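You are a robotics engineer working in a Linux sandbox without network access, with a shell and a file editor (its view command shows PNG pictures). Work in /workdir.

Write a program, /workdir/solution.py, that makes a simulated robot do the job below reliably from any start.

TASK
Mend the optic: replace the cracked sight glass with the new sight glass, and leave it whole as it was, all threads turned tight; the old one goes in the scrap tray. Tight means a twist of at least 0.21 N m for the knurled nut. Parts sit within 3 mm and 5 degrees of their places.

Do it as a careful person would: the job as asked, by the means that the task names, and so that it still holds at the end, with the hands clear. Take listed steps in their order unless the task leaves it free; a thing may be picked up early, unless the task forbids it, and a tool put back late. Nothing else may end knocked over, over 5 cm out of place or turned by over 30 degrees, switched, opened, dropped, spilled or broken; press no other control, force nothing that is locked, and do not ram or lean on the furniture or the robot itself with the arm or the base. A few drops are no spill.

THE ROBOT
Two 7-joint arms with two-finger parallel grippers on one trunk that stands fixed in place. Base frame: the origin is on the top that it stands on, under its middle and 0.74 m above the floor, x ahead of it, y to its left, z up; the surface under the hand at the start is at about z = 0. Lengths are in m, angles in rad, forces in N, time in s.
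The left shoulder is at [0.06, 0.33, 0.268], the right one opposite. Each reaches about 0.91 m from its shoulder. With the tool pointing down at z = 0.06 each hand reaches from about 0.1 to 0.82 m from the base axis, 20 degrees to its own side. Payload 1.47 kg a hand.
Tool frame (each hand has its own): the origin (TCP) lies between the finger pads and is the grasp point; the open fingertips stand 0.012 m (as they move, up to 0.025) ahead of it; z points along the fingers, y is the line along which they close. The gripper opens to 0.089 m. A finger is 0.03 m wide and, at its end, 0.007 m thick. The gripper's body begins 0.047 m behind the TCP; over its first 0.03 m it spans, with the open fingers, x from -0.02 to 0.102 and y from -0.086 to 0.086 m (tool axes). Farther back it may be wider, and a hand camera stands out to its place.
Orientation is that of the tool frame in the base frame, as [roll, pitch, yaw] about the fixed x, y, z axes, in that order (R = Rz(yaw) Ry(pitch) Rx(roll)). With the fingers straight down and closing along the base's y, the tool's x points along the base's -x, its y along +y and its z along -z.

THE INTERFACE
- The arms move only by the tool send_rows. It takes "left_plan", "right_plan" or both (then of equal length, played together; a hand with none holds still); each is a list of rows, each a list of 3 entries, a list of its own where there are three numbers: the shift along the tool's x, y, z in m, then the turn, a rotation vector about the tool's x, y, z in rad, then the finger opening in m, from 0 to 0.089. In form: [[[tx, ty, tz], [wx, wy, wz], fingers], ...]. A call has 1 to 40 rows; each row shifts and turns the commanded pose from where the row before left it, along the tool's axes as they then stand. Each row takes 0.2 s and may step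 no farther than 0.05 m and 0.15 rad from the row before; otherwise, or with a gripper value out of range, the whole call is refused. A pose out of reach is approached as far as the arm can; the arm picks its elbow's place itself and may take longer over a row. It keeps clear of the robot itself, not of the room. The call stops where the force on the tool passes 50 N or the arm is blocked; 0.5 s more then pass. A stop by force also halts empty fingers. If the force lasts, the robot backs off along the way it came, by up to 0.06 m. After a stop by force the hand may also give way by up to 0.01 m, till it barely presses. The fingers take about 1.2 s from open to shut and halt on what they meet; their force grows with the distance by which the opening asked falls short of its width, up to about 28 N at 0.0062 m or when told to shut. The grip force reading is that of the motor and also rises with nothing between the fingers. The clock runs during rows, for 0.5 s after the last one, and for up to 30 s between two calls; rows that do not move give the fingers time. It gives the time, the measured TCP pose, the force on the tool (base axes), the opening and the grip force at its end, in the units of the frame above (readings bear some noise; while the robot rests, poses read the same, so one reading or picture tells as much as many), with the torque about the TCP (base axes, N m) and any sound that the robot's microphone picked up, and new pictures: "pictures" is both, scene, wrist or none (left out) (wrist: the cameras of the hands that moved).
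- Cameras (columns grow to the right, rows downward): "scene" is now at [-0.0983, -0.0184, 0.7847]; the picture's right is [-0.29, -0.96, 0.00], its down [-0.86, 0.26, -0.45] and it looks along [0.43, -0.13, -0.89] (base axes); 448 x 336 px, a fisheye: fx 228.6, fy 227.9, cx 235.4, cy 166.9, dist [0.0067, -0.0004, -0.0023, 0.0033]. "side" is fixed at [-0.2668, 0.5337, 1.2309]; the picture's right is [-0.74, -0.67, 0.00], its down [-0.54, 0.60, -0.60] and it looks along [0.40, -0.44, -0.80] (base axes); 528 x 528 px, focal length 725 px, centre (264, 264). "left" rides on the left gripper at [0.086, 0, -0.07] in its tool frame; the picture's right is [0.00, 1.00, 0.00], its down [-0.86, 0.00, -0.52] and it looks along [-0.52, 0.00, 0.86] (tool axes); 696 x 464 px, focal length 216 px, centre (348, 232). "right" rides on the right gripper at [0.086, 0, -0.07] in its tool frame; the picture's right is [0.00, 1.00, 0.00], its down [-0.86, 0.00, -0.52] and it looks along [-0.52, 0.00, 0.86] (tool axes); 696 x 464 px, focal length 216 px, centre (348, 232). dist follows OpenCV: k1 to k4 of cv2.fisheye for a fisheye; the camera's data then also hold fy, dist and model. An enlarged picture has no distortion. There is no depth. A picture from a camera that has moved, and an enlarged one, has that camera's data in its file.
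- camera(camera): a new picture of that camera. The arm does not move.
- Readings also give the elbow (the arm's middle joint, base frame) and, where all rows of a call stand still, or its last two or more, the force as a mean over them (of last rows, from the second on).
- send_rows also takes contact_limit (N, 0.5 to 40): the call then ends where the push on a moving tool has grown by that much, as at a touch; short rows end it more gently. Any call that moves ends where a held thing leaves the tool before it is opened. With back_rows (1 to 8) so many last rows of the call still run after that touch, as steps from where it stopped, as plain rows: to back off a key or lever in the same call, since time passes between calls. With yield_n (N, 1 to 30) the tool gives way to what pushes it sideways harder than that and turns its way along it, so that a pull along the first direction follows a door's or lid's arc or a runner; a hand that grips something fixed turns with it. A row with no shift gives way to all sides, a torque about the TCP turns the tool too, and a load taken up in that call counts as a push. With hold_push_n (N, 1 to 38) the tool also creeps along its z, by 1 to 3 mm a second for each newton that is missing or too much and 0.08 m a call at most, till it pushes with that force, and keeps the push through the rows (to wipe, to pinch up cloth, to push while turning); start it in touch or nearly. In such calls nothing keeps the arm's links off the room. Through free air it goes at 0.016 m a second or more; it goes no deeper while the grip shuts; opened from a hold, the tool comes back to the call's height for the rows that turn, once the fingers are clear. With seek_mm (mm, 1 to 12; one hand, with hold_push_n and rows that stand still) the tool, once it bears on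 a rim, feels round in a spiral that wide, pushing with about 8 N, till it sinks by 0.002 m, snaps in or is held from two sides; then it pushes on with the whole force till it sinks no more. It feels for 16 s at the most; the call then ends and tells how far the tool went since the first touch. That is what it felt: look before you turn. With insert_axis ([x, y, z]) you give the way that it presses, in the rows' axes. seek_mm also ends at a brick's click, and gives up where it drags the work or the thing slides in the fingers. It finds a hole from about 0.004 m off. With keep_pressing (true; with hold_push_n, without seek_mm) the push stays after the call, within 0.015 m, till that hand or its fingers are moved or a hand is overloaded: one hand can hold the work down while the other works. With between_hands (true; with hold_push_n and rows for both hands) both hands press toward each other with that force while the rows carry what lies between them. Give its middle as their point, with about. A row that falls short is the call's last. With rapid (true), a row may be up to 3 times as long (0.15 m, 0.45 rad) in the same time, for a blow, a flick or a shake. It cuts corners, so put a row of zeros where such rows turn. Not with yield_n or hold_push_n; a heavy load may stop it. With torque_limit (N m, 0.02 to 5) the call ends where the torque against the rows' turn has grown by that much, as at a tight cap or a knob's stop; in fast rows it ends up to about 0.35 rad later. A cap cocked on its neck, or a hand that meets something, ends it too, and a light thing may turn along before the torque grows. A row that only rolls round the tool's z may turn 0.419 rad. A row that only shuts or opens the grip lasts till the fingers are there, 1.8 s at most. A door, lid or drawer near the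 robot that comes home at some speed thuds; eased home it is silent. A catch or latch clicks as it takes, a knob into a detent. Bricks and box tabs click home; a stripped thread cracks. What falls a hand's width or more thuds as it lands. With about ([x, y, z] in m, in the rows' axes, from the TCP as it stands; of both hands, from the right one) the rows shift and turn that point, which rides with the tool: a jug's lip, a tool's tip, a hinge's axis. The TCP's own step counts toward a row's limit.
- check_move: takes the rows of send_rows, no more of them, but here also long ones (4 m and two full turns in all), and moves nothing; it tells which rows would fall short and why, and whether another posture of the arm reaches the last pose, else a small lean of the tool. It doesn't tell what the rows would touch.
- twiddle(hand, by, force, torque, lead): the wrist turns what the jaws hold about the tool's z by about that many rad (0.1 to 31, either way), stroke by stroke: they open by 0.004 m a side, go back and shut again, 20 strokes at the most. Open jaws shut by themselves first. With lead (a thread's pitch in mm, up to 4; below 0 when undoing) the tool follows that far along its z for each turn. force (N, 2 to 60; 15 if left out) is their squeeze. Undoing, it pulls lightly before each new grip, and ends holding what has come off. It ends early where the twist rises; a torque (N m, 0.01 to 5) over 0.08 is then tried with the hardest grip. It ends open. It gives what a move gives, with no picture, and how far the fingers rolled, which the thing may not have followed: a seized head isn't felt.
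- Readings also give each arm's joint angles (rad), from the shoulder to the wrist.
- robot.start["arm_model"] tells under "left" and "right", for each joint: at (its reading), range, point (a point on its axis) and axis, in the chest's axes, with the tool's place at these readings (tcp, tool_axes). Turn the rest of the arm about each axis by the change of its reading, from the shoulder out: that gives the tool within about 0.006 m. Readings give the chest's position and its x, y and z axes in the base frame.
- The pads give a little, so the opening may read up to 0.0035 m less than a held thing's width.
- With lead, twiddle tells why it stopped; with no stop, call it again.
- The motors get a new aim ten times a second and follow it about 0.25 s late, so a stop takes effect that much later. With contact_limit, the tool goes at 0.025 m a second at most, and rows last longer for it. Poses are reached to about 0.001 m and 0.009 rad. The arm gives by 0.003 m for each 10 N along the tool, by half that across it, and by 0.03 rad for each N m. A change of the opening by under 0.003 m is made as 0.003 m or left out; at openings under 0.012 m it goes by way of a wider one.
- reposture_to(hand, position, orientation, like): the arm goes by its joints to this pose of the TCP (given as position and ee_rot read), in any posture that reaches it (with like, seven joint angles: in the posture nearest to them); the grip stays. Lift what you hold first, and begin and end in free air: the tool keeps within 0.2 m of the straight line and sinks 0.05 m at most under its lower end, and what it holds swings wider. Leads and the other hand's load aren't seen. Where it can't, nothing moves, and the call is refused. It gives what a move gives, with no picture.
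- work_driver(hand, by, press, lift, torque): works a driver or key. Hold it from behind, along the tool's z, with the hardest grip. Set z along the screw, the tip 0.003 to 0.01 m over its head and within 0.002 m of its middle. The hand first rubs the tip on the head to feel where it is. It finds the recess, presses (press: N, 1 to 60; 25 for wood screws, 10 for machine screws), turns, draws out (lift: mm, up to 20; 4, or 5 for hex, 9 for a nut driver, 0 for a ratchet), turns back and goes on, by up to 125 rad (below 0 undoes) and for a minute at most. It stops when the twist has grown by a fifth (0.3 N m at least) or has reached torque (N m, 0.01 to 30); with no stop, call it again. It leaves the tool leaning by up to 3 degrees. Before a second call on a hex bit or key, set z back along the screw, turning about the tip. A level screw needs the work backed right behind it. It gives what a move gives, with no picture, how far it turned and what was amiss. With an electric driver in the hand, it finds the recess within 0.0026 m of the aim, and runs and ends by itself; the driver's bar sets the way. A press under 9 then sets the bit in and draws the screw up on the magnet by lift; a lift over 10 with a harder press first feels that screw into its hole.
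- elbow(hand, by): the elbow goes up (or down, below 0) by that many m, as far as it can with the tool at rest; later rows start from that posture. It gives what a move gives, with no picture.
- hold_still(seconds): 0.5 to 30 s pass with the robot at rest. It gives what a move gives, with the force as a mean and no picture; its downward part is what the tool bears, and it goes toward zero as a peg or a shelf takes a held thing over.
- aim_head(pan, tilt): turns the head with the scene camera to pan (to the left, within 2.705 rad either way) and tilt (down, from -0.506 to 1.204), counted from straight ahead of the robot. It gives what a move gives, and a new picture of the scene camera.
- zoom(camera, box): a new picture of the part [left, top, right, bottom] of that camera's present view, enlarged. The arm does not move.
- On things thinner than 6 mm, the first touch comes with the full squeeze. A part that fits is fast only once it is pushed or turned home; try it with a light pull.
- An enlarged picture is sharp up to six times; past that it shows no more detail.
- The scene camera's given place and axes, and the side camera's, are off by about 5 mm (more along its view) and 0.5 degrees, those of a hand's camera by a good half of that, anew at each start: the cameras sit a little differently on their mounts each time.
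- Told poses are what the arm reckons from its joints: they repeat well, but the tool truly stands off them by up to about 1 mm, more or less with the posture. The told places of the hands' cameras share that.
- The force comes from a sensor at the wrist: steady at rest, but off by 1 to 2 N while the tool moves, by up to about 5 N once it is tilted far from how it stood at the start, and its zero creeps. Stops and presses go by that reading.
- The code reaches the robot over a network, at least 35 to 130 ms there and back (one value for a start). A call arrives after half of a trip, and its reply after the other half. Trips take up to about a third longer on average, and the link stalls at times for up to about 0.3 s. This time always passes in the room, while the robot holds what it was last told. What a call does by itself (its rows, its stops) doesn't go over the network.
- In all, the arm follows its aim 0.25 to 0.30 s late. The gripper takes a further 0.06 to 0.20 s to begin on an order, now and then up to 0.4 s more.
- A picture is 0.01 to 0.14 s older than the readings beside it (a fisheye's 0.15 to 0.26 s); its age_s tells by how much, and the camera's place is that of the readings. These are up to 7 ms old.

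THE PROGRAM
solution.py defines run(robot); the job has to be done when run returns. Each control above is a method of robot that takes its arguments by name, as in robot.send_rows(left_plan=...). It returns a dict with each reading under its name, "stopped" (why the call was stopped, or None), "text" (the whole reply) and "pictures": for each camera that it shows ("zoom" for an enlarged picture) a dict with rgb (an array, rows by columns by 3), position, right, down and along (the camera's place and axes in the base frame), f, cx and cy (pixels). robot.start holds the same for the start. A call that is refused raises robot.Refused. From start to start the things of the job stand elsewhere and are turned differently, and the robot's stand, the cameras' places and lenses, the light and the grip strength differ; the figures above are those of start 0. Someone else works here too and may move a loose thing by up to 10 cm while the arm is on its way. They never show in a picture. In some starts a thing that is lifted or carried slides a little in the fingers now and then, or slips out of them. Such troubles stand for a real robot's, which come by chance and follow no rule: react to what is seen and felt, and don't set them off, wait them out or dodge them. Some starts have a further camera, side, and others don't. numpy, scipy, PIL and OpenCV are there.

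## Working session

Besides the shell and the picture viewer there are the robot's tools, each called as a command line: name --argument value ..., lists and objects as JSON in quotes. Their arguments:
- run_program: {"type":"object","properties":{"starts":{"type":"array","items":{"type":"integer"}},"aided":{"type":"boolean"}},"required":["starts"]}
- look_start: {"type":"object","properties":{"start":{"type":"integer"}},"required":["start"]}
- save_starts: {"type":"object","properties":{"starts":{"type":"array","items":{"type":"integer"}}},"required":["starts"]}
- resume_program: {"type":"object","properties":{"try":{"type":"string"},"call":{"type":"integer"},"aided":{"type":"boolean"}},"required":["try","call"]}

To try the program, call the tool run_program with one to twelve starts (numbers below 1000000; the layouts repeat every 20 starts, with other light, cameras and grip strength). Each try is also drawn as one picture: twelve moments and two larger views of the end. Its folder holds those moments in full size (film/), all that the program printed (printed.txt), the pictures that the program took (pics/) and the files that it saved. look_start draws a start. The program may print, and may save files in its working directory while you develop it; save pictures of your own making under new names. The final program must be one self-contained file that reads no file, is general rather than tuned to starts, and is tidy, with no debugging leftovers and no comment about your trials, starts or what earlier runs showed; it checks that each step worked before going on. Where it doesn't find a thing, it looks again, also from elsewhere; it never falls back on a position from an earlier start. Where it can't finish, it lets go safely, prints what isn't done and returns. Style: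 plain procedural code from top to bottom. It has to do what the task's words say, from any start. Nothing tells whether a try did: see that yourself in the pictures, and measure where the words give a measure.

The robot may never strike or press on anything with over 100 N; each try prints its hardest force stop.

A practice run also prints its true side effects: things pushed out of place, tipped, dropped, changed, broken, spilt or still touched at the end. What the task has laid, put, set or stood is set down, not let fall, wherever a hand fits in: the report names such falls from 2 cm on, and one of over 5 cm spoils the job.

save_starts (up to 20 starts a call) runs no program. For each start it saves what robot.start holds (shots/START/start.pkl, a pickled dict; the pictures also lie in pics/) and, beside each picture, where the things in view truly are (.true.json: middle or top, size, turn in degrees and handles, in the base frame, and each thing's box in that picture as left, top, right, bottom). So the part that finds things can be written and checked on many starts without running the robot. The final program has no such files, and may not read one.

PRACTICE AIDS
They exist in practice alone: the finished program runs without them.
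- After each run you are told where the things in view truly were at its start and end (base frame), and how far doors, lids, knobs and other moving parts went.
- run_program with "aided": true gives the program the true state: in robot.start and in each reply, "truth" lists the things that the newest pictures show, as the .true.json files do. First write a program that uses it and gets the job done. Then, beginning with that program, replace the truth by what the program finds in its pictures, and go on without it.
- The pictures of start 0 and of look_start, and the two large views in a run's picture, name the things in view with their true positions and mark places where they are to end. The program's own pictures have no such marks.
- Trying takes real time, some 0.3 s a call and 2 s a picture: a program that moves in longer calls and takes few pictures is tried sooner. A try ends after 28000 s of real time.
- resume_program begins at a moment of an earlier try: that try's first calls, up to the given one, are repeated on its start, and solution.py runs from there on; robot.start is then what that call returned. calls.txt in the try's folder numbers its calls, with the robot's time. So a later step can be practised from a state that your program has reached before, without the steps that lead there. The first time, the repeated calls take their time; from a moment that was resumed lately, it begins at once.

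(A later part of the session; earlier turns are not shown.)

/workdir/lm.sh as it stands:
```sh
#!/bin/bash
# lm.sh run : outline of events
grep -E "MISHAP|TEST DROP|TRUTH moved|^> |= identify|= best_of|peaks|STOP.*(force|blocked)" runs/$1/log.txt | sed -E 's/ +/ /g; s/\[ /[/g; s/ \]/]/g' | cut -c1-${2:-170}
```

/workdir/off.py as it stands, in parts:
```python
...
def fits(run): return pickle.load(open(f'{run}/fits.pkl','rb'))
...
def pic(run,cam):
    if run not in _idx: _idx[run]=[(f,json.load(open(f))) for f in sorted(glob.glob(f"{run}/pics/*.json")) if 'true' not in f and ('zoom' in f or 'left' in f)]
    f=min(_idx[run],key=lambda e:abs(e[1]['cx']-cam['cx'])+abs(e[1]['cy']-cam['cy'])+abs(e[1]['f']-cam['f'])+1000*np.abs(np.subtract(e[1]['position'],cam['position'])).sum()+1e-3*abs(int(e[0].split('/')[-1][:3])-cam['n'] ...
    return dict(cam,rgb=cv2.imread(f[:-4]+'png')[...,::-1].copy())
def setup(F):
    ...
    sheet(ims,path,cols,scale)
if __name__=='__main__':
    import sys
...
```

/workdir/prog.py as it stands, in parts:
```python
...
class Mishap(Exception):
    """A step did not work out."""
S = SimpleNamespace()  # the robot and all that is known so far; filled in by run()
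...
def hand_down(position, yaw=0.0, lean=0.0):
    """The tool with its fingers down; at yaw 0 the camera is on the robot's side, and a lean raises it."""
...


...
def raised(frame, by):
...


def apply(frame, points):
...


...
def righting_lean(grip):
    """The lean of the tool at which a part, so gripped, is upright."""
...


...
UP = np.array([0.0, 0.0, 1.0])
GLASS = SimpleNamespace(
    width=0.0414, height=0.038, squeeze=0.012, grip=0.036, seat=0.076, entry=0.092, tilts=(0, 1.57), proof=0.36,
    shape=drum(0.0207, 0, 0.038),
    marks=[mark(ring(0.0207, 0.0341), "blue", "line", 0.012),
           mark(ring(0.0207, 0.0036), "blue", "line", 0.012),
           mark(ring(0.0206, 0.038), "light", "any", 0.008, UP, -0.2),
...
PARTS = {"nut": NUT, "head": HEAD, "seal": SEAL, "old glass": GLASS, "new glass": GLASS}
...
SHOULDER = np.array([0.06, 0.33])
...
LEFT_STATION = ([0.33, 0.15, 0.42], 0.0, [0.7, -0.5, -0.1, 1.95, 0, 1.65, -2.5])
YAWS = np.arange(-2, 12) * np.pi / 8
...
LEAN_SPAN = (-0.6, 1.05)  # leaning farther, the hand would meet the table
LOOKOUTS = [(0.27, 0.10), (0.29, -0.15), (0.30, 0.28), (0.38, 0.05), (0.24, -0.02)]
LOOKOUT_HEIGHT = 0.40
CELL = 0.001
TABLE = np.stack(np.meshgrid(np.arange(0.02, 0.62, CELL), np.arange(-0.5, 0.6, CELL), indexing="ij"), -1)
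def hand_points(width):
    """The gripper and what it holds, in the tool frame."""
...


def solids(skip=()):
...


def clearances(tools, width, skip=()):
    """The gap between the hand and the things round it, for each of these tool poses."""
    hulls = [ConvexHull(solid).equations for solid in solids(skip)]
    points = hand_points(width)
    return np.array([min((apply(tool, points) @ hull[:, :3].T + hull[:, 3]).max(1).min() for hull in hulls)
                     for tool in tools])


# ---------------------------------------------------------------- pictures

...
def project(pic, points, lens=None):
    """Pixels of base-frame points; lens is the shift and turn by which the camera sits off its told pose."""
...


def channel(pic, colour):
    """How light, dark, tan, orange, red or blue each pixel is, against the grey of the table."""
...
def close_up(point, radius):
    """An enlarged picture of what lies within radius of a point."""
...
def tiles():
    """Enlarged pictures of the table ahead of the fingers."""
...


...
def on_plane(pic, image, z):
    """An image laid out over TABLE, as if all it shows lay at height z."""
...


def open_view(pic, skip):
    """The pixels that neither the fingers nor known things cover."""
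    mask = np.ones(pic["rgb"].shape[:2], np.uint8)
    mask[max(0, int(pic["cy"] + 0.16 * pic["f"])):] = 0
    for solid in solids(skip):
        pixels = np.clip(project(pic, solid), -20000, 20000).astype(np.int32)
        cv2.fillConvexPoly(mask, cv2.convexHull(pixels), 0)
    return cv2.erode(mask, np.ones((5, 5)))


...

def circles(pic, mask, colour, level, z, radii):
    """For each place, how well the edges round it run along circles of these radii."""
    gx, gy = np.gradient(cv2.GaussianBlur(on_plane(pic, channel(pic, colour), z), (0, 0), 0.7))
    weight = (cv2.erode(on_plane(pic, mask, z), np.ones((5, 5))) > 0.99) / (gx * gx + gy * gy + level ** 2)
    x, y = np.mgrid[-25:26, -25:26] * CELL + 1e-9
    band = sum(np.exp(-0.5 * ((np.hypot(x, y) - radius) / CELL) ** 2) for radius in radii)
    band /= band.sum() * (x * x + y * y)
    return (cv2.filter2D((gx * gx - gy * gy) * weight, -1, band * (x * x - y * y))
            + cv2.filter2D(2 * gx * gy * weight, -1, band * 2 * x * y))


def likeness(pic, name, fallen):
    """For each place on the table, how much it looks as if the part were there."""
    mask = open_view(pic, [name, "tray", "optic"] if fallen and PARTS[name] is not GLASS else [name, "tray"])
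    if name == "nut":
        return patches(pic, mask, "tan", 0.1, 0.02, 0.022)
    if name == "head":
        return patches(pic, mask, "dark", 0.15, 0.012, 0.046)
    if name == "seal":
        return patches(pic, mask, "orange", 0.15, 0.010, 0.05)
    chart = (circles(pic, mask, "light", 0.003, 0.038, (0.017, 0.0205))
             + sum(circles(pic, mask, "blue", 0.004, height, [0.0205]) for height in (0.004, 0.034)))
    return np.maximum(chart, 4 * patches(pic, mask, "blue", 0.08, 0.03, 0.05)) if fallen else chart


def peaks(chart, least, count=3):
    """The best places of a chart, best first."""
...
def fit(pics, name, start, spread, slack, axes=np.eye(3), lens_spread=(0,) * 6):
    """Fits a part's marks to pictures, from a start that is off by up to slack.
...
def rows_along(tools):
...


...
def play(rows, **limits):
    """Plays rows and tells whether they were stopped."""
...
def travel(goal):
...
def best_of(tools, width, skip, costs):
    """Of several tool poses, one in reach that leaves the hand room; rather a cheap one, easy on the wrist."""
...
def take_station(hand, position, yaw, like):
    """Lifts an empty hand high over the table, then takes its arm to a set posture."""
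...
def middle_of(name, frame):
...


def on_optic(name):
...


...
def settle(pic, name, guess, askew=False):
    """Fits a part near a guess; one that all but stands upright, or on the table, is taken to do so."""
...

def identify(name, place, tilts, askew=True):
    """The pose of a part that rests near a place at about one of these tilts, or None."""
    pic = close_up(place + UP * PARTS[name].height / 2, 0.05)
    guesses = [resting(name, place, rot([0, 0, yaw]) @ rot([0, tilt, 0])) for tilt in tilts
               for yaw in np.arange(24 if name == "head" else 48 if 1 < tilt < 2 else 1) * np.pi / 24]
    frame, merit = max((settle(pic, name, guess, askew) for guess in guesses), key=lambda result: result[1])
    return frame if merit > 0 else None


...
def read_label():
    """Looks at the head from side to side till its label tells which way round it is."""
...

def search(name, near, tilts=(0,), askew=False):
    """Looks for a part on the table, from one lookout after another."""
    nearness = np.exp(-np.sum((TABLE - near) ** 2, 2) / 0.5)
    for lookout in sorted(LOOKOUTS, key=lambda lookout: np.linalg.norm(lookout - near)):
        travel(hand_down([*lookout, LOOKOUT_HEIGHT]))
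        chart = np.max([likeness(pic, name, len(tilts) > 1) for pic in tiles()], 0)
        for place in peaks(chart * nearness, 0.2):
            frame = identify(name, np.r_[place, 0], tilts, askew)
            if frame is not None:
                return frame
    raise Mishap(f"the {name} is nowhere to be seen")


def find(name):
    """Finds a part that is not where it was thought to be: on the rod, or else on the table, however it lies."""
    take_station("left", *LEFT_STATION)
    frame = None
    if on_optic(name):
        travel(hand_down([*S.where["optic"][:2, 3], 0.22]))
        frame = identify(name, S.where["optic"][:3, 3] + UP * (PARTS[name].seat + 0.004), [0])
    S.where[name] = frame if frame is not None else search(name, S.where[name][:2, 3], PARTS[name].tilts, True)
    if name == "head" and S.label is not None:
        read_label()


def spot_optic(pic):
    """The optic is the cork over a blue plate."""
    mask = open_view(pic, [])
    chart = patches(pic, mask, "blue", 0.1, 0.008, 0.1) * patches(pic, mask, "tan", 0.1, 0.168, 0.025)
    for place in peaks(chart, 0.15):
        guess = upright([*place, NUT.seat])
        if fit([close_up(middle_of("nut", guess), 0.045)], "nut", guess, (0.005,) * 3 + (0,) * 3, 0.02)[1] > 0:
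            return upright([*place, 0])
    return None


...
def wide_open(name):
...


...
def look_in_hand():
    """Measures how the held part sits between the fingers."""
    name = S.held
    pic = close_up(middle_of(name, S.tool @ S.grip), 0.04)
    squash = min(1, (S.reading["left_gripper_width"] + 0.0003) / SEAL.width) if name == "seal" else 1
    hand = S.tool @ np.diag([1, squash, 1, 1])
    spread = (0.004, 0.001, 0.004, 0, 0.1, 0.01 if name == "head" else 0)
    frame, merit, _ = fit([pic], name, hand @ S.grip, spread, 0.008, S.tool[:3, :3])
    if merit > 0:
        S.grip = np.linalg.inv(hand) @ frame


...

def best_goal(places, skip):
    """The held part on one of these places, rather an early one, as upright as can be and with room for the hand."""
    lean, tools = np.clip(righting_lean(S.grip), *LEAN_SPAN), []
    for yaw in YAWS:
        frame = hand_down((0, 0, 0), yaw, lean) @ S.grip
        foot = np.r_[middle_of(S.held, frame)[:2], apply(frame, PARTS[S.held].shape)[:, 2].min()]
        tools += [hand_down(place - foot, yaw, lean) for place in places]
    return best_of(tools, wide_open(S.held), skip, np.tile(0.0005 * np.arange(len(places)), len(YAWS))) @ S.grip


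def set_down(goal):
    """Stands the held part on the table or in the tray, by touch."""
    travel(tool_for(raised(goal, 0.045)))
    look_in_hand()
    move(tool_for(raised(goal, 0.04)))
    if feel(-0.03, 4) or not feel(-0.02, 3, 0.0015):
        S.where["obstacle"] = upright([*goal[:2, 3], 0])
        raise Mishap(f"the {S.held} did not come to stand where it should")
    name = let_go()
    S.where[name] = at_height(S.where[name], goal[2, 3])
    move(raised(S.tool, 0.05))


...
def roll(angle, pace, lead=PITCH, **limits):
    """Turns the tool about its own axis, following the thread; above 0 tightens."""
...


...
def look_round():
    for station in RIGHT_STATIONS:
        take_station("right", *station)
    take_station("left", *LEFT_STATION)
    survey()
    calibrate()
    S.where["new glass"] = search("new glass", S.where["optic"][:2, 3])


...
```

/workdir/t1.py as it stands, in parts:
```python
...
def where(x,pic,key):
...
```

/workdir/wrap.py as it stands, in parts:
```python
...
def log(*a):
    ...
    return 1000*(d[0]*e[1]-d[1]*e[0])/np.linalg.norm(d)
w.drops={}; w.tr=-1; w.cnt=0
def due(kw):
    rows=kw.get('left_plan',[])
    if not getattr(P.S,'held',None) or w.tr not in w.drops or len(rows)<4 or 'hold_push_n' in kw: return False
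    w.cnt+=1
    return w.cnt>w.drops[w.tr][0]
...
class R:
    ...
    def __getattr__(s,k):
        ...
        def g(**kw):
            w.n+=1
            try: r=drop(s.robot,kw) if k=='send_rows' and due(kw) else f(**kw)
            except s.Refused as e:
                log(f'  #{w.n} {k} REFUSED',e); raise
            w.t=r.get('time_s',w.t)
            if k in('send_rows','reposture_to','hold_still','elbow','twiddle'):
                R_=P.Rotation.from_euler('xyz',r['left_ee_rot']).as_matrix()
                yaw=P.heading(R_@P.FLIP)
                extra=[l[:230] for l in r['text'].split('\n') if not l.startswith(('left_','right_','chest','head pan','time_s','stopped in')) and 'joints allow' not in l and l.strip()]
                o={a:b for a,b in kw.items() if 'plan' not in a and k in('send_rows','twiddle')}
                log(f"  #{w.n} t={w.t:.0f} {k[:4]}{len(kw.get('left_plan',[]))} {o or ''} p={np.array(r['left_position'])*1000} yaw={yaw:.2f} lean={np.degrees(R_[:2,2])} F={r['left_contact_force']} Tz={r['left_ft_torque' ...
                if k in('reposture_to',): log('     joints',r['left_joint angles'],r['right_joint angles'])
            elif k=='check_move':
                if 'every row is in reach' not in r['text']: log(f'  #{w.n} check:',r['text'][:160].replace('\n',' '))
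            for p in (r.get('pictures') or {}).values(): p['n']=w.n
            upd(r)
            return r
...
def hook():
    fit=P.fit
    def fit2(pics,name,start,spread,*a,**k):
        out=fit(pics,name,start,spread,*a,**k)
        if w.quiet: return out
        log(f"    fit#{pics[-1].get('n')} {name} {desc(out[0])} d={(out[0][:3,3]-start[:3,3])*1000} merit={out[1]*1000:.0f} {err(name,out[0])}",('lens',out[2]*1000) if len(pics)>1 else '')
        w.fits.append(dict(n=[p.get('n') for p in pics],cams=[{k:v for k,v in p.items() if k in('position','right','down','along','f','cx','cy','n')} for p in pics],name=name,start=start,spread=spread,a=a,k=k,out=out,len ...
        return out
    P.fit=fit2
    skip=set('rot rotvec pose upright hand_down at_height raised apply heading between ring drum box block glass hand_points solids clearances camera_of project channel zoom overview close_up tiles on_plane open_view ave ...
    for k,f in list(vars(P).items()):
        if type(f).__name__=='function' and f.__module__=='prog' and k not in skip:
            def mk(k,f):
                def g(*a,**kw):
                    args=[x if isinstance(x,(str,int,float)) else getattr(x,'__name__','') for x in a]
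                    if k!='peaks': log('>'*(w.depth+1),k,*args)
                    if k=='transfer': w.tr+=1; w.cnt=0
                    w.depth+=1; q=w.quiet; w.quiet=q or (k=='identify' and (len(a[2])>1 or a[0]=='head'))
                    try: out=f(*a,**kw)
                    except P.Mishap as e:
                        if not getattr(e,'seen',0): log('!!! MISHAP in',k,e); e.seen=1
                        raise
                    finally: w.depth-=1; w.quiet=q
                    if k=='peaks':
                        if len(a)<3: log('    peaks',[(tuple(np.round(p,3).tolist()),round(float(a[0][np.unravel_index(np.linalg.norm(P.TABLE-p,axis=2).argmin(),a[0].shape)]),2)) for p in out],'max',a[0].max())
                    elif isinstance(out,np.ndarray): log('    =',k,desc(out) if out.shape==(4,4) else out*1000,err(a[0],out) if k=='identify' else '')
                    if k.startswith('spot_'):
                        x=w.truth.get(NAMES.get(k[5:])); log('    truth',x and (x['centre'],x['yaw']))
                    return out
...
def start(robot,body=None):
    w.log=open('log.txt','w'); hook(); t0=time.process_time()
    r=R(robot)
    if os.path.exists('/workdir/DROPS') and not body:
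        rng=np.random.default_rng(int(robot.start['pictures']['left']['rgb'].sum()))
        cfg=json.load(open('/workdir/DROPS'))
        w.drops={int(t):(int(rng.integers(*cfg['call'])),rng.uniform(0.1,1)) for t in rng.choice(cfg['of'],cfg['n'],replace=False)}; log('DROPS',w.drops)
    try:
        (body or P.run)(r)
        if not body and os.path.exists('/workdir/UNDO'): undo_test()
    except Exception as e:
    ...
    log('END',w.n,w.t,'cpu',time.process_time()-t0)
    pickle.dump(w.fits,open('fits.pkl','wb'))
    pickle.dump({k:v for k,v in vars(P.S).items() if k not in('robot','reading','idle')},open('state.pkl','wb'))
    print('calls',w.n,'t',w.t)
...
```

```bash
cd /workdir && cat > ed.py <<'EOF'
class Ed:
    def __init__(e,path='prog.py'): e.path=path; e.s=open(path).read()
    def rep(e,a,b,n=1):
        assert e.s.count(a)==n,(e.s.count(a),a); e.s=e.s.replace(a,b)
    def between(e,a,b,new):
        i=e.s.index(a); j=e.s.index(b,i) if b else len(e.s); e.s=e.s[:i]+new+e.s[j:]
    def save(e): open(e.path,'w').write(e.s)
EOF
python3 - <<'EOF'
from ed import Ed
e=Ed(); rep=e.rep; between=e.between
between('def clearances(','# ---------------------------------------------------------------- pictures','''def forearm(tool):
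    """Points along the middle of the wrist and the forearm, which rises from there toward the shoulder."""
    home = np.r_[SHOULDER - tool[:2, 3], 0]
    aside = home - (home @ tool[:3, 2]) * tool[:3, 2]
    wrist = tool[:3, 3] - 0.247 * tool[:3, 2] + 0.076 * aside / np.linalg.norm(aside)
    way = np.r_[SHOULDER - wrist[:2], 0]
    return wrist + np.outer(np.linspace(0, 0.2, 9), way / np.linalg.norm(way) + UP / 2)


def clearances(tools, width, skip=()):
    """The gap between the hand or forearm and the things round them, for each of these tool poses."""
    def gap(points, hulls):
        return min((points @ hull[:, :3].T + hull[:, 3]).max(1).min() for hull in hulls)

    near, far = ([ConvexHull(solid).equations for solid in solids(names)] for names in (skip, ["robot"]))
    hand = hand_points(width)
    return np.array([min(gap(apply(tool, hand), near), gap(forearm(tool), far) - 0.07) for tool in tools])


''')
between('def open_view(','def circles(','''def open_view(pic, skip, over=0.0):
    """The pixels that neither the fingers cover, nor known things that stand higher than over."""
    mask = np.ones(pic["rgb"].shape[:2], np.uint8)
    mask[max(0, int(pic["cy"] + 0.16 * pic["f"])):] = 0
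    for solid in solids(skip):
        if solid[:, 2].max() > over:
            pixels = np.clip(project(pic, solid), -20000, 20000).astype(np.int32)
            cv2.fillConvexPoly(mask, cv2.convexHull(pixels), 0)
    return cv2.erode(mask, np.ones((5, 5)))


def view_for(pic, name):
    """Where a loose part may show: also on the tray's floor and, unless it has blue marks, on the optic's plate."""
    return open_view(pic, [name], 0.006 if PARTS[name] is GLASS else 0.012)


def patches(pic, mask, colour, levels, z, size):
    """For each place, how much of the colour there is round it, within about that size."""
    image = channel(pic, colour)
    if colour == "dark":
        image = image - np.median(image)
    return cv2.GaussianBlur(on_plane(pic, np.interp(image, levels, (0, 1)) * mask, z), (0, 0), 0.35 * size / CELL)


''')
rep('''    mask = open_view(pic, [name, "tray", "optic"] if fallen and PARTS[name] is not GLASS else [name, "tray"])
''','''    mask = view_for(pic, name)
''')
rep('"tan", 0.1, 0.02, 0.022)','"tan", (0, 0.1), 0.02, 0.022)')
rep('"dark", 0.15, 0.012, 0.046)','"dark", (0, 0.15), 0.012, 0.046)')
rep('"orange", 0.15, 0.010, 0.05)','"orange", (0.1, 0.2), 0.010, 0.04)')
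rep('"blue", 0.08, 0.03, 0.05)','"blue", (0, 0.08), 0.03, 0.05)')
rep('patches(pic, mask, "blue", 0.1, 0.008, 0.1) * patches(pic, mask, "tan", 0.1, 0.168, 0.025)','patches(pic, mask, "blue", (0, 0.1), 0.008, 0.1) * patches(pic, mask, "tan", (0, 0.1), 0.168, 0.025)')
rep('''    pic = close_up(place + UP * PARTS[name].height / 2, 0.05)
''','''    pic = close_up(place + UP * PARTS[name].height / 2, 0.05)
    if place[2] == 0:
        pic["rgb"] = np.where(view_for(pic, name)[..., None], pic["rgb"], np.nan)
''')
between('def search(','def spot_optic','''def search(name, near, tilts, first=0):
    """Looks for a part on the table, from one lookout after another; first counts from the nearest."""
    nearness = np.exp(-np.sum((TABLE - near) ** 2, 2) / 0.5)
    for lookout in np.roll(sorted(LOOKOUTS, key=lambda lookout: np.linalg.norm(lookout - near)), -first, 0):
        travel(hand_down([*lookout, LOOKOUT_HEIGHT]))
        chart = np.max([likeness(pic, name, len(tilts) > 1) for pic in tiles()], 0)
        for place in peaks(chart * nearness, 0.2):
            frame = identify(name, np.r_[place, 0], tilts)
            if frame is not None:
                return frame
    raise Mishap(f"the {name} is nowhere to be seen")


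def find(name, first):
    """Finds a part that is not where it was thought to be: on the rod, or else on the table, however it lies."""
    play(rows_along(between(S.tool, hand_down(LEFT_STATION[0]), 0.035, 0.14)))
    take_station("left", *LEFT_STATION)
    frame = None
    if on_optic(name):
        travel(hand_down([*S.where["optic"][:2, 3], 0.22]))
        frame = identify(name, S.where["optic"][:3, 3] + UP * (PARTS[name].seat + 0.004), [0])
    S.where[name] = frame if frame is not None else search(name, S.where[name][:2, 3], PARTS[name].tilts, first)
    if name == "head" and S.label is not None:
        read_label()


''')
rep('def identify(name, place, tilts, askew=True):','def identify(name, place, tilts):')
rep('settle(pic, name, guess, askew) for guess in guesses','settle(pic, name, guess, len(tilts) > 1) for guess in guesses')
rep('search("new glass", S.where["optic"][:2, 3])','search("new glass", S.where["optic"][:2, 3], [0])')
rep('                find(name)\n','                find(name, attempt // 2)\n')
rep('''    frame, merit, _ = fit([pic], name, hand @ S.grip, spread, 0.008, S.tool[:3, :3])
    if merit > 0:
        S.grip = np.linalg.inv(hand) @ frame
''','''    for slide in (0, 0.007, 0.014, -0.007):
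        frame, merit, _ = fit([pic], name, raised(hand @ S.grip, -slide), spread, 0.008, S.tool[:3, :3])
        if merit > 0:
            S.grip = np.linalg.inv(hand) @ frame
            return
''')
between('def best_goal(','def set_down','''def best_goal(places, skip):
    """The held part on one of these places, rather an early one, as upright as can be and with room for the hand."""
    tools, costs, righting = [], [], righting_lean(S.grip)
    for lean in np.unique(np.clip(righting, LEAN_SPAN[0], (0.55, 0.8, LEAN_SPAN[1]))):
        for yaw in YAWS:
            frame = hand_down((0, 0, 0), yaw, lean) @ S.grip
            foot = np.r_[middle_of(S.held, frame)[:2], apply(frame, PARTS[S.held].shape)[:, 2].min()]
            tools += [hand_down(place - foot, yaw, lean) for place in places]
            costs += [0.1 * abs(righting - lean) + 0.0005 * rank for rank in range(len(places))]
    return best_of(tools, wide_open(S.held), skip, np.array(costs)) @ S.grip


''')
e.save()
w=Ed('wrap.py'); w.rep("in_tray release'","in_tray release forearm view_for'"); w.save()
EOF
python3 -c "import prog"; cat > t_id3.py <<'EOF'
# replay identify on stored pictures: python3 t_id3.py run
from off import *
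import sys,t_id,time
def replay(run,name,n,place,tilts=None):
    Fs=[F for F in fits(run) if F['n'][-1]<=n]; F=Fs[-1]; setup(F); S.held=None
    f=glob.glob(f'{run}/pics/*.json')
    return F
if __name__=='__main__':
    print(sorted(glob.glob('runs/027_start86/pics/*'))[-12:])
EOF
python3 t_id3.py; grep -n "zoom" runs/027_start86/calls.txt | sed -n 60,70p
```

```text
['runs/027_start86/pics/483_zoom.json', 'runs/027_start86/pics/483_zoom.png', 'runs/027_start86/pics/492_zoom.json', 'runs/027_start86/pics/492_zoom.png', 'runs/027_start86/pics/493_zoom.json', 'runs/027_start86/pics/493_zoom.png', 'runs/027_start86/pics/494_zoom.json', 'runs/027_start86/pics/494_zoom.png', 'runs/027_start86/pics/495_zoom.json', 'runs/027_start86/pics/495_zoom.png', 'runs/027_start86/pics/496_zoom.json', 'runs/027_start86/pics/496_zoom.png']
287:287 375.0 s zoom
288:288 375.1 s zoom
289:289 375.2 s zoom
290:290 375.3 s zoom
291:291 376.6 s zoom
299:299 390.3 s zoom
300:300 390.4 s zoom
301:301 390.5 s zoom
302:302 390.6 s zoom
303:303 391.9 s zoom
304:304 395.4 s zoom
```

```bash
cd /workdir && python3 - <<'EOF'
from ed import Ed
w=Ed('wrap.py')
w.rep("            for p in (r.get('pictures') or {}).values(): p['n']=w.n\n","            for p in (r.get('pictures') or {}).values(): p['n']=w.n; w.cams.append({k:v for k,v in p.items() if k in('position','right','down','along','f','cx','cy','n')})\n")
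w.rep("w.drops={};","w.cams=[]; w.ids=[]; w.drops={};")
w.rep("                    if k=='peaks':\n","""                    if k in('identify','peaks') and (k=='identify' or len(a)<3):
                        w.ids.append(dict(k=k,a=a if k=='identify' else None,name=a[0] if k=='identify' else getattr(w,'name',None),cams=w.cams[-4:],out=out,lens=P.S.lens.copy(),white=P.S.white,truth=dict(w.truth),held=None,tool=P.S.tool.copy(),where=dict(P.S.where)))
                        if k=='identify' and out is None: log('    = identify none at',a[1]*1000)
                    if k=='peaks':
""")
w.rep("                    if k=='transfer': w.tr+=1; w.cnt=0\n","                    if k=='transfer': w.tr+=1; w.cnt=0\n                    if k=='search': w.name=a[0]\n")
w.rep("    pickle.dump(w.fits,open('fits.pkl','wb'))\n","    pickle.dump(w.fits,open('fits.pkl','wb')); pickle.dump(w.ids,open('ids.pkl','wb'))\n")
w.save()
EOF
echo '{"of":[0,1,2,3,4,5,6,7],"n":3,"call":[0,3]}' > DROPS; sed -i 's/or len(rows)<4 or/or len(rows)<4 or ("contact_limit" in kw and P.S.held.endswith("glass")) or/' wrap.py; python3 -c "import wrap"
```

```text
(no output)
```

run_program --starts '[86,80,82,84,85,89]' --aided true

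```text
start 86: the program ran to its end; ended at 688 s after 525 calls; force stops 0; side effects: none; picture: runs/028_start86/film.png
truly, at the start (base frame, m): new sight glass middle [0.365, 0.022, 0.019], turned 42.0 degrees; top seal middle [0.305, 0.17, 0.116], turned -90.0 degrees; optic head middle [0.305, 0.17, 0.132], turned -90.0 degrees; knurled nut middle [0.305, 0.17, 0.16], turned -90.0 degrees; cork middle [0.305, 0.17, 0.168], turned -90.0 degrees; cracked sight glass middle [0.305, 0.17, 0.095], turned -90.0 degrees; optic scrap top [0.206, 0.013, 0.004], turned -172.0 degrees; leaflet middle [0.545, 0.217, 0.133], turned -81.0 degrees
truly, at the end (base frame, m): new sight glass middle [0.305, 0.17, 0.095], turned 48.0 degrees; top seal middle [0.305, 0.17, 0.116], turned -76.0 degrees; optic head middle [0.305, 0.17, 0.132], turned -90.0 degrees; knurled nut middle [0.305, 0.17, 0.16], turned -4.0 degrees; cork middle [0.305, 0.17, 0.168], turned -4.0 degrees; cracked sight glass middle [0.209, 0.011, 0.023], turned -90.0 degrees; optic scrap top [0.206, 0.013, 0.004], turned -172.0 degrees; leaflet middle [0.545, 0.217, 0.133], turned -81.0 degrees; scrap tray middle [0.206, 0.013, 0.015], turned -172.0 degrees
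test drop nut 0.194
Setback: the nut slipped out of the fingers.
Setback: the seal slipped out of the fingers.
test drop seal 0.033
test drop nut 0.031
The new glass is in, the nut is tight and the old glass is in the tray.
calls 525 t 687.6

start 80: the program ran to its end; ended at 468 s after 363 calls; force stops 0; side effects: none; picture: runs/028_start80/film.png
truly, at the start (base frame, m): new sight glass middle [0.255, -0.089, 0.019], turned 91.0 degrees; top seal middle [0.305, 0.07, 0.116], turned -90.0 degrees; optic head middle [0.305, 0.07, 0.132], turned -90.0 degrees; knurled nut middle [0.305, 0.07, 0.16], turned -90.0 degrees; cork middle [0.305, 0.07, 0.168], turned -90.0 degrees; cracked sight glass middle [0.305, 0.07, 0.095], turned -90.0 degrees; optic scrap top [0.28, -0.231, 0.004], turned 153.0 degrees; leaflet middle [0.484, 0.187, 0.133], turned -83.0 degrees; scrap tray middle [0.28, -0.231, 0.015], turned 153.0 degrees
truly, at the end (base frame, m): new sight glass middle [0.255, -0.089, 0.019], turned 91.0 degrees; top seal middle [0.301, -0.269, 0.011], turned 105.0 degrees; optic head middle [0.31, 0.2, 0.009], turned -135.0 degrees; knurled nut middle [0.18, 0.069, 0.019], turned -148.0 degrees; cork middle [0.18, 0.069, 0.027], turned -148.0 degrees; cracked sight glass middle [0.305, 0.07, 0.095], turned -90.0 degrees; optic scrap top [0.281, -0.233, 0.004], turned 152.0 degrees; scrap tray middle [0.281, -0.233, 0.015], turned 152.0 degrees
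test drop seal 0.193
Setback: the seal slipped out of the fingers.
Setback: the hand has no room there.
Setback: the hand has no room there.
Setback: the hand has no room there.
Setback: the hand has no room there.
Setback: the hand has no room there.
Setback: the hand has no room there.
Setback: the hand has no room there.
Setback: the hand has no room there.
Setback: the hand has no room there.
Stopped, as the seal could not be moved. Still to do: take off the seal, scrap the old glass, fit the new glass, fit the seal, fit the head, screw on the nut
calls 363 t 467.9

start 82: the program ran to its end; ended at 611 s after 402 calls; force stops 0; side effects: none; picture: runs/028_start82/film.png
truly, at the start (base frame, m): new sight glass middle [0.257, 0.063, 0.019], turned -4.0 degrees; top seal middle [0.255, 0.22, 0.116], turned -90.0 degrees; optic head middle [0.255, 0.22, 0.132], turned -90.0 degrees; knurled nut middle [0.255, 0.22, 0.16], turned -90.0 degrees; cork middle [0.255, 0.22, 0.168], turned -90.0 degrees; cracked sight glass middle [0.255, 0.22, 0.095], turned -90.0 degrees; optic scrap top [0.156, -0.059, 0.004], turned -53.0 degrees; leaflet middle [0.447, 0.213, 0.133], turned -84.0 degrees; clamp bar middle [0.335, 0.66, 0.004], turned -97.0 degrees
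truly, at the end (base frame, m): new sight glass middle [0.257, 0.063, 0.019], turned -4.0 degrees; top seal middle [0.433, -0.074, 0.024], turned -68.0 degrees; optic head middle [0.3, -0.008, 0.009], turned -113.0 degrees; knurled nut middle [0.181, 0.091, 0.019], turned 148.0 degrees; cork middle [0.181, 0.091, 0.027], turned 148.0 degrees; cracked sight glass middle [0.255, 0.22, 0.095], turned -90.0 degrees; optic scrap top [0.156, -0.059, 0.004], turned -53.0 degrees; leaflet middle [0.447, 0.213, 0.133], turned -84.0 degrees
test drop seal 0.132
Setback: the seal slipped out of the fingers.
Setback: the seal slipped out of the fingers.
Setback: the hand has no room there.
Setback: the hand has no room there.
Setback: the hand has no room there.
Setback: the hand has no room there.
Stopped, as the seal could not be moved. Still to do: take off the seal, scrap the old glass, fit the new glass, fit the seal, fit the head, screw on the nut
calls 402 t 611.4

start 84: the program ran to its end; ended at 962 s after 693 calls; force stops 0; side effects: none; picture: runs/028_start84/film.png
truly, at the start (base frame, m): new sight glass middle [0.215, 0.197, 0.019], turned 83.0 degrees; top seal middle [0.305, 0.22, 0.116], turned -90.0 degrees; optic head middle [0.305, 0.22, 0.132], turned -90.0 degrees; knurled nut middle [0.305, 0.22, 0.16], turned -90.0 degrees; cork middle [0.305, 0.22, 0.168], turned -90.0 degrees; cracked sight glass middle [0.305, 0.22, 0.095], turned -90.0 degrees; optic scrap top [0.229, -0.071, 0.004], turned -39.0 degrees; leaflet middle [0.583, 0.087, 0.133], turned -85.0 degrees; scrap tray middle [0.229, -0.071, 0.015], turned -39.0 degrees
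truly, at the end (base frame, m): new sight glass middle [0.305, 0.22, 0.095], turned 82.0 degrees; top seal middle [0.305, 0.22, 0.116], turned -23.0 degrees; optic head middle [0.305, 0.22, 0.132], turned -90.0 degrees; knurled nut middle [0.305, 0.22, 0.16], turned -142.0 degrees; cork middle [0.305, 0.22, 0.168], turned -142.0 degrees; cracked sight glass middle [0.209, -0.039, 0.025], turned 167.0 degrees; optic scrap top [0.229, -0.071, 0.004], turned -39.0 degrees; leaflet middle [0.583, 0.087, 0.133], turned -85.0 degrees; scrap tray middle [0.229, -0.071, 0.015], turned -39.0 degrees
test drop head 0.193
Setback: the head slipped out of the fingers.
test drop seal 0.163
Setback: the seal slipped out of the fingers.
test drop old glass 0.085
Setback: the old glass slipped out of the fingers.
The new glass is in, the nut is tight and the old glass is in the tray.
calls 693 t 961.6

start 85: the program ran to its end; ended at 669 s after 510 calls; force stops 0; side effects: none; picture: runs/028_start85/film.png
truly, at the start (base frame, m): new sight glass middle [0.094, 0.148, 0.019], turned 41.0 degrees; top seal middle [0.205, 0.12, 0.116], turned -90.0 degrees; optic head middle [0.205, 0.12, 0.132], turned -90.0 degrees; knurled nut middle [0.205, 0.12, 0.16], turned -90.0 degrees; cork middle [0.205, 0.12, 0.168], turned -90.0 degrees; cracked sight glass middle [0.205, 0.12, 0.095], turned -90.0 degrees; optic scrap top [0.117, -0.179, 0.004], turned -156.0 degrees; leaflet middle [0.427, 0.075, 0.133], turned -102.0 degrees
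truly, at the end (base frame, m): new sight glass middle [0.205, 0.119, 0.095], turned 86.0 degrees; top seal middle [0.329, 0.154, 0.024], turned -12.0 degrees; optic head middle [0.17, -0.011, 0.009], turned -67.0 degrees; knurled nut middle [0.25, -0.011, 0.019], turned -90.0 degrees; cork middle [0.25, -0.011, 0.027], turned -90.0 degrees; cracked sight glass middle [0.118, -0.179, 0.023], turned -68.0 degrees; optic scrap top [0.117, -0.179, 0.004], turned -156.0 degrees; leaflet middle [0.428, 0.075, 0.133], turned -102.0 degrees; scrap tray middle [0.117, -0.179, 0.015], turned -156.0 degrees
test drop seal 0.161
Setback: the seal slipped out of the fingers.
Setback: the arm did not get where it was sent.
Setback: the seal is not where it was.
test drop seal 0.192
Setback: the seal slipped out of the fingers.
Setback: the hand has no room there.
Setback: the hand has no room there.
Setback: the hand has no room there.
Setback: the hand has no room there.
Setback: the hand has no room there.
Setback: the hand has no room there.
Setback: the hand has no room there.
Setback: the hand has no room there.
Stopped, as the seal could not be moved. Still to do: fit the seal, fit the head, screw on the nut
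calls 510 t 669.4

start 89: the program ran to its end; ended at 1036 s after 704 calls; force stops 0; side effects: none; picture: runs/028_start89/film.png
truly, at the start (base frame, m): new sight glass middle [0.152, -0.01, 0.019], turned 59.0 degrees; top seal middle [0.205, 0.17, 0.116], turned -90.0 degrees; optic head middle [0.205, 0.17, 0.132], turned -90.0 degrees; knurled nut middle [0.205, 0.17, 0.16], turned -90.0 degrees; cork middle [0.205, 0.17, 0.168], turned -90.0 degrees; cracked sight glass middle [0.205, 0.17, 0.095], turned -90.0 degrees; optic scrap top [0.29, -0.007, 0.004], turned -9.0 degrees; leaflet middle [0.422, 0.298, 0.133], turned -83.0 degrees; clamp bar middle [0.285, 0.61, 0.004], turned -97.0 degrees; scrap tray middle [0.29, -0.007, 0.015], turned -9.0 degrees
truly, at the end (base frame, m): new sight glass middle [0.205, 0.17, 0.095], turned 105.0 degrees; top seal middle [0.205, 0.17, 0.116], turned -89.0 degrees; optic head middle [0.267, -0.021, 0.013], turned 89.0 degrees; knurled nut middle [0.109, -0.08, 0.019], turned 147.0 degrees; cork middle [0.109, -0.08, 0.027], turned 147.0 degrees; cracked sight glass middle [0.31, -0.026, 0.023], turned -56.0 degrees; optic scrap top [0.29, -0.008, 0.004], turned -9.0 degrees; scrap tray middle [0.29, -0.008, 0.015], turned -9.0 degrees; leaflet middle [0.422, 0.298, 0.133], turned -83.0 degrees
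test drop nut 0.196
Setback: the nut slipped out of the fingers.
test drop head 0.194
Setback: the head slipped out of the fingers.
Setback: the head is not where it was.
test drop head 0.193
Setback: the head slipped out of the fingers.
Setback: the hand has no room there.
Setback: the hand has no room there.
Setback: the hand has no room there.
Setback: the hand has no room there.
Setback: the hand has no room there.
Setback: the hand has no room there.
Setback: the hand has no room there.
Setback: the hand has no room there.
Stopped, as the head could not be moved. Still to do: fit the head, screw on the nut
calls 704 t 1035.6
```

```bash
cd /workdir; for s in 80 82 85 89; do echo "== $s"; ./lm.sh 028_start$s 165 | grep -v "STOP stopped in row [0-9]* (left hand): the\b*$" | grep -v "contact_limit\|torque_limit" | awk '/TEST DROP/{p=1} p' | awk '/no room/{c++} c<2' | head -48; done
```

```text
== 80
!!! TEST DROP seal [330.5 -27.2 192.6]
!!! MISHAP in set_down the seal slipped out of the fingers
 peaks [((0.296, -0.263), 0.64), ((0.289, -0.287), 0.31), ((0.311, -0.243), 0.29)] max 0.6409850545508464
 = identify at=[300.9 -270.4 15.2] yaw=237.2 lean=[0.6 -1.]tilt=179 az=-61 err=[-0. -1.5 -2.8] (tilt 180 yaw 105.0)
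!!! MISHAP in best_of the hand has no room there
 peaks [((0.295, -0.264), 0.72), ((0.31, -0.244), 0.34), ((0.295, -0.289), 0.33)] max 0.7170553440481284
 = identify at=[300.8 -270.4 15.4] yaw=255.2 lean=[0.6 -0.9]tilt=179 az=-54 err=[-0.2 -1.5 -2.6] (tilt 180 yaw 105.0)
== 82
!!! TEST DROP seal [310.9 -109.3 132.]
!!! MISHAP in set_down the seal slipped out of the fingers
 peaks [((0.312, -0.164), 0.78), ((0.287, -0.164), 0.39), ((0.3, -0.142), 0.38)] max 0.7823007659798517
 = identify at=[311.2 -163.9 15.] yaw=-37.3 lean=[1.9 -0.5]tilt=178 az=-14 err=[0.5 -1. 1.1] (tilt 180 yaw 91.0)
 = best_of at=[314. -161.5 29.9] yaw=225.0 tilt=148 az=-135 
 = best_of at=[409.1 -78.3 27.] yaw=202.5 tilt=120 az=22 
!!! MISHAP in set_down the seal slipped out of the fingers
 TRUTH moved top seal [0.378, -0.053, 0.012] -> [0.38, -0.05, 0.007] yaw -163.0 -159.0 tilt 180
 peaks [((0.38, -0.05), 0.81), ((0.36, -0.065), 0.43), ((0.404, -0.043), 0.41)] max 0.8109669671486727
 = identify at=[380. -50.2 14.1] yaw=52.2 lean=[1.1 0.7]tilt=179 az=31 err=[0.1 -0.1 0.1] (tilt 180 yaw -159.0)
 = best_of at=[378.7 -53.4 29.7] yaw=67.5 tilt=148 az=68 
 = best_of at=[408.2 -79.1 27.1] yaw=202.5 tilt=120 az=22 
 peaks [((0.442, -0.07), 0.74), ((0.427, -0.05), 0.41), ((0.457, -0.09), 0.39)] max 0.737103767500845
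 = identify at=[425.2 -71.2 23.6] yaw=28.0 tilt=90 az=23 err=[0.6 -0.4 -0.3] (tilt 90 yaw -67.0)
!!! MISHAP in best_of the hand has no room there
 peaks [((0.442, -0.07), 0.74), ((0.427, -0.05), 0.4), ((0.457, -0.09), 0.4)] max 0.7402951625501958
 = identify at=[425.4 -71.5 23.5] yaw=19.0 tilt=90 az=23 err=[0.9 -0.7 -0.5] (tilt 90 yaw -67.0)
== 85
!!! TEST DROP seal [220.5 -79.3 161.4]
!!! MISHAP in set_down the seal slipped out of the fingers
 peaks [((0.262, -0.099), 0.78), ((0.242, -0.084), 0.4), ((0.269, -0.123), 0.39)] max 0.7839371824170679
 = identify at=[262.1 -99.1 13.5] yaw=281.9 lean=[1.1 -0.8]tilt=179 az=-35 err=[0.2 0.8 -0.5] (tilt 180 yaw 157.0)
 = best_of at=[259.1 -97.9 29.7] yaw=-22.5 tilt=148 az=-22 
 = best_of at=[311.3 340.8 27.2] yaw=112.5 tilt=120 az=-68 
!!! MISHAP in set_down the arm did not get where it was sent
 = best_of at=[311.3 340.8 27.2] yaw=112.5 tilt=120 az=-68 
 TRUTH moved top seal [0.32, 0.319, 0.025] -> [0.314, 0.316, 0.024] yaw 132.0 -158.0 tilt 90
 peaks [((0.319, 0.324), 0.63), ((0.339, 0.339), 0.36), ((0.297, 0.312), 0.35)] max 0.6334092798396361
 = identify at=[311.1 321.8 26.7] yaw=-70.1 tilt=90 az=-68 err=[-1.2 -1.7 2.7] (tilt 90 yaw -158.0)
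 = best_of at=[317.5 306.1 27.7] yaw=0.0 lean=[0. 0.]tilt=180 az=0 
 = best_of at=[300.2 247.5 28.4] yaw=112.5 tilt=120 az=-68 
 TRUTH moved top seal [0.3, 0.25, 0.018] -> [0.297, 0.255, 0.007] yaw 128.0 127.0 tilt 0
 peaks [((0.298, 0.255), 0.82), ((0.291, 0.231), 0.43), ((0.291, 0.279), 0.42)] max 0.816600106180285
 = identify at=[297.6 255.3 0.] yaw=-0.9 lean=[0. 0.] err=[0.6 0.3 -0.] (tilt 0 yaw 127.0)
 = best_of at=[297.6 255.3 25.5] yaw=0.0 lean=[0. 0.]tilt=180 az=0 
 = best_of at=[299.7 249.5 25.1] yaw=0.0 lean=[0.1 0.]tilt=180 az=0 
> transfer old glass put_in_tray
 = best_of at=[204.9 120.4 112.] yaw=0.0 lean=[0. 0.]tilt=180 az=0 
 = best_of at=[116.4 -177.5 40.5] yaw=22.5 lean=[-0.2 -0.1]tilt=180 az=-158 
 = best_of at=[119.4 -178.5 40.5] yaw=22.5 lean=[-0.2 -0.1]tilt=180 az=-158 
> transfer new glass put_back
 = best_of at=[94.7 148.3 36.] yaw=0.0 lean=[0. 0.]tilt=180 az=0 
 = best_of at=[205.7 121.5 111.6] yaw=0.0 lean=[0.1 0.]tilt=180 az=0 
> transfer seal put_back
 = best_of at=[300.4 250.7 25.5] yaw=0.0 lean=[0. 0.]tilt=180 az=0 
 TRUTH moved top seal [0.301, 0.25, 0.007] -> [0.31, 0.285, 0.008] yaw 127.0 127.0 tilt 2
 TRUTH moved top seal [0.31, 0.285, 0.008] -> [0.315, 0.305, 0.008] yaw 127.0 127.0 tilt 1
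!!! MISHAP in reach_for the seal is not where it was
 TRUTH moved top seal [0.315, 0.305, 0.008] -> [0.316, 0.309, 0.007] yaw 127.0 127.0 tilt 0
 peaks [((0.316, 0.309), 0.78), ((0.336, 0.324), 0.4), ((0.339, 0.299), 0.39)] max 0.7840041463066767
 = identify at=[316.4 309.4 0.] yaw=-0.5 lean=[0. 0.] err=[0.4 0.4 0.] (tilt 0 yaw 127.0)
 = best_of at=[316.4 309.4 25.5] yaw=0.0 lean=[0. 0.]tilt=180 az=0 
 = best_of at=[204.7 121.1 133.8] yaw=-0.0 lean=[-0.1 0.]tilt=180 az=180 
!!! TEST DROP seal [236.6 175. 191.7]
!!! MISHAP in lower_onto_optic the seal slipped out of the fingers
 peaks [((0.324, 0.152), 0.43)] max 0.42827395010680686
 = identify at=[330.6 161.9 25.7] yaw=257.2 tilt=90 az=-102 err=[0.2 1.1 1.7] (tilt 90 yaw -12.0)
!!! MISHAP in best_of the hand has no room there
 peaks [((0.324, 0.152), 0.43)] max 0.4314881915438914
 = identify at=[330.6 161.7 25.3] yaw=254.7 tilt=90 az=-102 err=[0.1 0.8 1.3] (tilt 90 yaw -12.0)
== 89
!!! TEST DROP nut [126.2 -37.9 195.5]
!!! MISHAP in set_down the nut slipped out of the fingers
 peaks [((0.128, -0.057), 0.44), ((0.367, -0.482), 0.25), ((0.319, -0.473), 0.24)] max 0.4386345150590832
 = identify at=[127. -58.1 0.] yaw=-1.5 lean=[0. 0.] err=[-1. -1.1 0.] (tilt 0 yaw 169.0)
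 = best_of at=[127. -58.1 27.] yaw=0.0 lean=[0. 0.]tilt=180 az=0 
 = best_of at=[110.1 -79.7 26.9] yaw=22.5 lean=[-0.2 -0.1]tilt=180 az=-158 
> transfer head put_aside
 = best_of at=[204.6 169.7 149.5] yaw=0.0 lean=[0. 0.]tilt=180 az=0 
 = best_of at=[180.5 -109.6 27.3] yaw=-22.5 lean=[-0.2 0.1]tilt=180 az=158 
!!! TEST DROP head [183.1 -78.2 193.8]
!!! MISHAP in set_down the head slipped out of the fingers
 peaks [((0.348, -0.498), 0.62), ((0.373, -0.498), 0.59), ((0.46, -0.498), 0.57)] max 0.6166373699190687
 = identify none at [348. -498. 0.]
 = identify none at [373. -498. 0.]
 = identify none at [460. -498. 0.]
 peaks [((0.199, -0.498), 0.65), ((0.174, -0.499), 0.65), ((0.224, -0.498), 0.65)] max 0.6545232999064814
 = identify none at [199. -498. 0.]
 = identify none at [174. -499. 0.]
 = identify none at [224. -498. 0.]
 peaks [((0.185, -0.082), 0.59), ((0.061, -0.005), 0.42), ((0.192, -0.058), 0.37)] max 0.58998867502341
 = identify at=[181.8 -82.3 2.4] yaw=161.1 lean=[0. 0.] err=[-0.2 -0.3 2.4] (tilt 0 yaw -109.0)
 = best_of at=[181.7 -82.5 26.5] yaw=0.0 lean=[0. 0.]tilt=180 az=0 
 = best_of at=[180.7 -109.7 27.4] yaw=-22.5 lean=[-0. 0.]tilt=180 az=158 
> transfer seal put_aside
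 = best_of at=[204.6 169.7 134.5] yaw=0.0 lean=[0. 0.]tilt=180 az=0 
 = best_of at=[420.5 -30.1 26.2] yaw=0.0 lean=[0.2 0.]tilt=180 az=0 
> transfer old glass put_in_tray
 = best_of at=[204.6 169.7 112.] yaw=0.0 lean=[0. 0.]tilt=180 az=0 
 = best_of at=[295.2 -9.9 39.8] yaw=0.0 lean=[0.1 0.]tilt=180 az=0 
 = best_of at=[292.2 -7.9 39.8] yaw=0.0 lean=[0.1 0.]tilt=180 az=0 
> transfer new glass put_back
 = best_of at=[151.4 -11.2 36.] yaw=0.0 lean=[0. 0.]tilt=180 az=0 
 = best_of at=[204.7 170.1 111.7] yaw=0.0 lean=[0. 0.]tilt=180 az=0 
> transfer seal put_back
 = best_of at=[420.4 -30.1 25.5] yaw=0.0 lean=[0. 0.]tilt=180 az=0 
 = best_of at=[204.9 170.5 133.5] yaw=-0.0 lean=[-0.2 0.]tilt=180 az=180 
> transfer head put_back
 = best_of at=[180.2 -110.3 26.5] yaw=0.0 lean=[0. 0.]tilt=180 az=0 
 TRUTH moved optic head [0.18, -0.11, 0.009] -> [0.247, -0.099, 0.009] yaw -113.0 -111.0 tilt 0
!!! MISHAP in reach_for the head is not where it was
 peaks [((0.249, -0.097), 0.67), ((0.352, -0.498), 0.64), ((0.377, -0.498), 0.61)] max 0.6711418748272981
 = identify at=[250.9 -101.6 -5.2] yaw=70.1 lean=[-10.9 2.6] err=[2.2 -2.1 -5.3] (tilt 0 yaw -111.0)
 = best_of at=[249.2 -101.1 26.5] yaw=0.0 lean=[0. 0.]tilt=180 az=0 
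!!! TEST DROP head [209.6 138.9 193.1]
 TRUTH moved cracked sight glass [0.293, -0.008, 0.023] -> [0.31, -0.026, 0.023] yaw -83.0 -56.0 tilt 0
!!! MISHAP in lower_onto_optic the head slipped out of the fingers
 peaks [((0.259, -0.026), 0.56), ((0.279, -0.041), 0.42), ((0.342, -0.497), 0.4)] max 0.5552714307675384
 = identify at=[263.3 -22. 21.5] yaw=-1.5 tilt=92 az=179 err=[-12.7 -0.9 8.2] (tilt 0 yaw 89.0)
```

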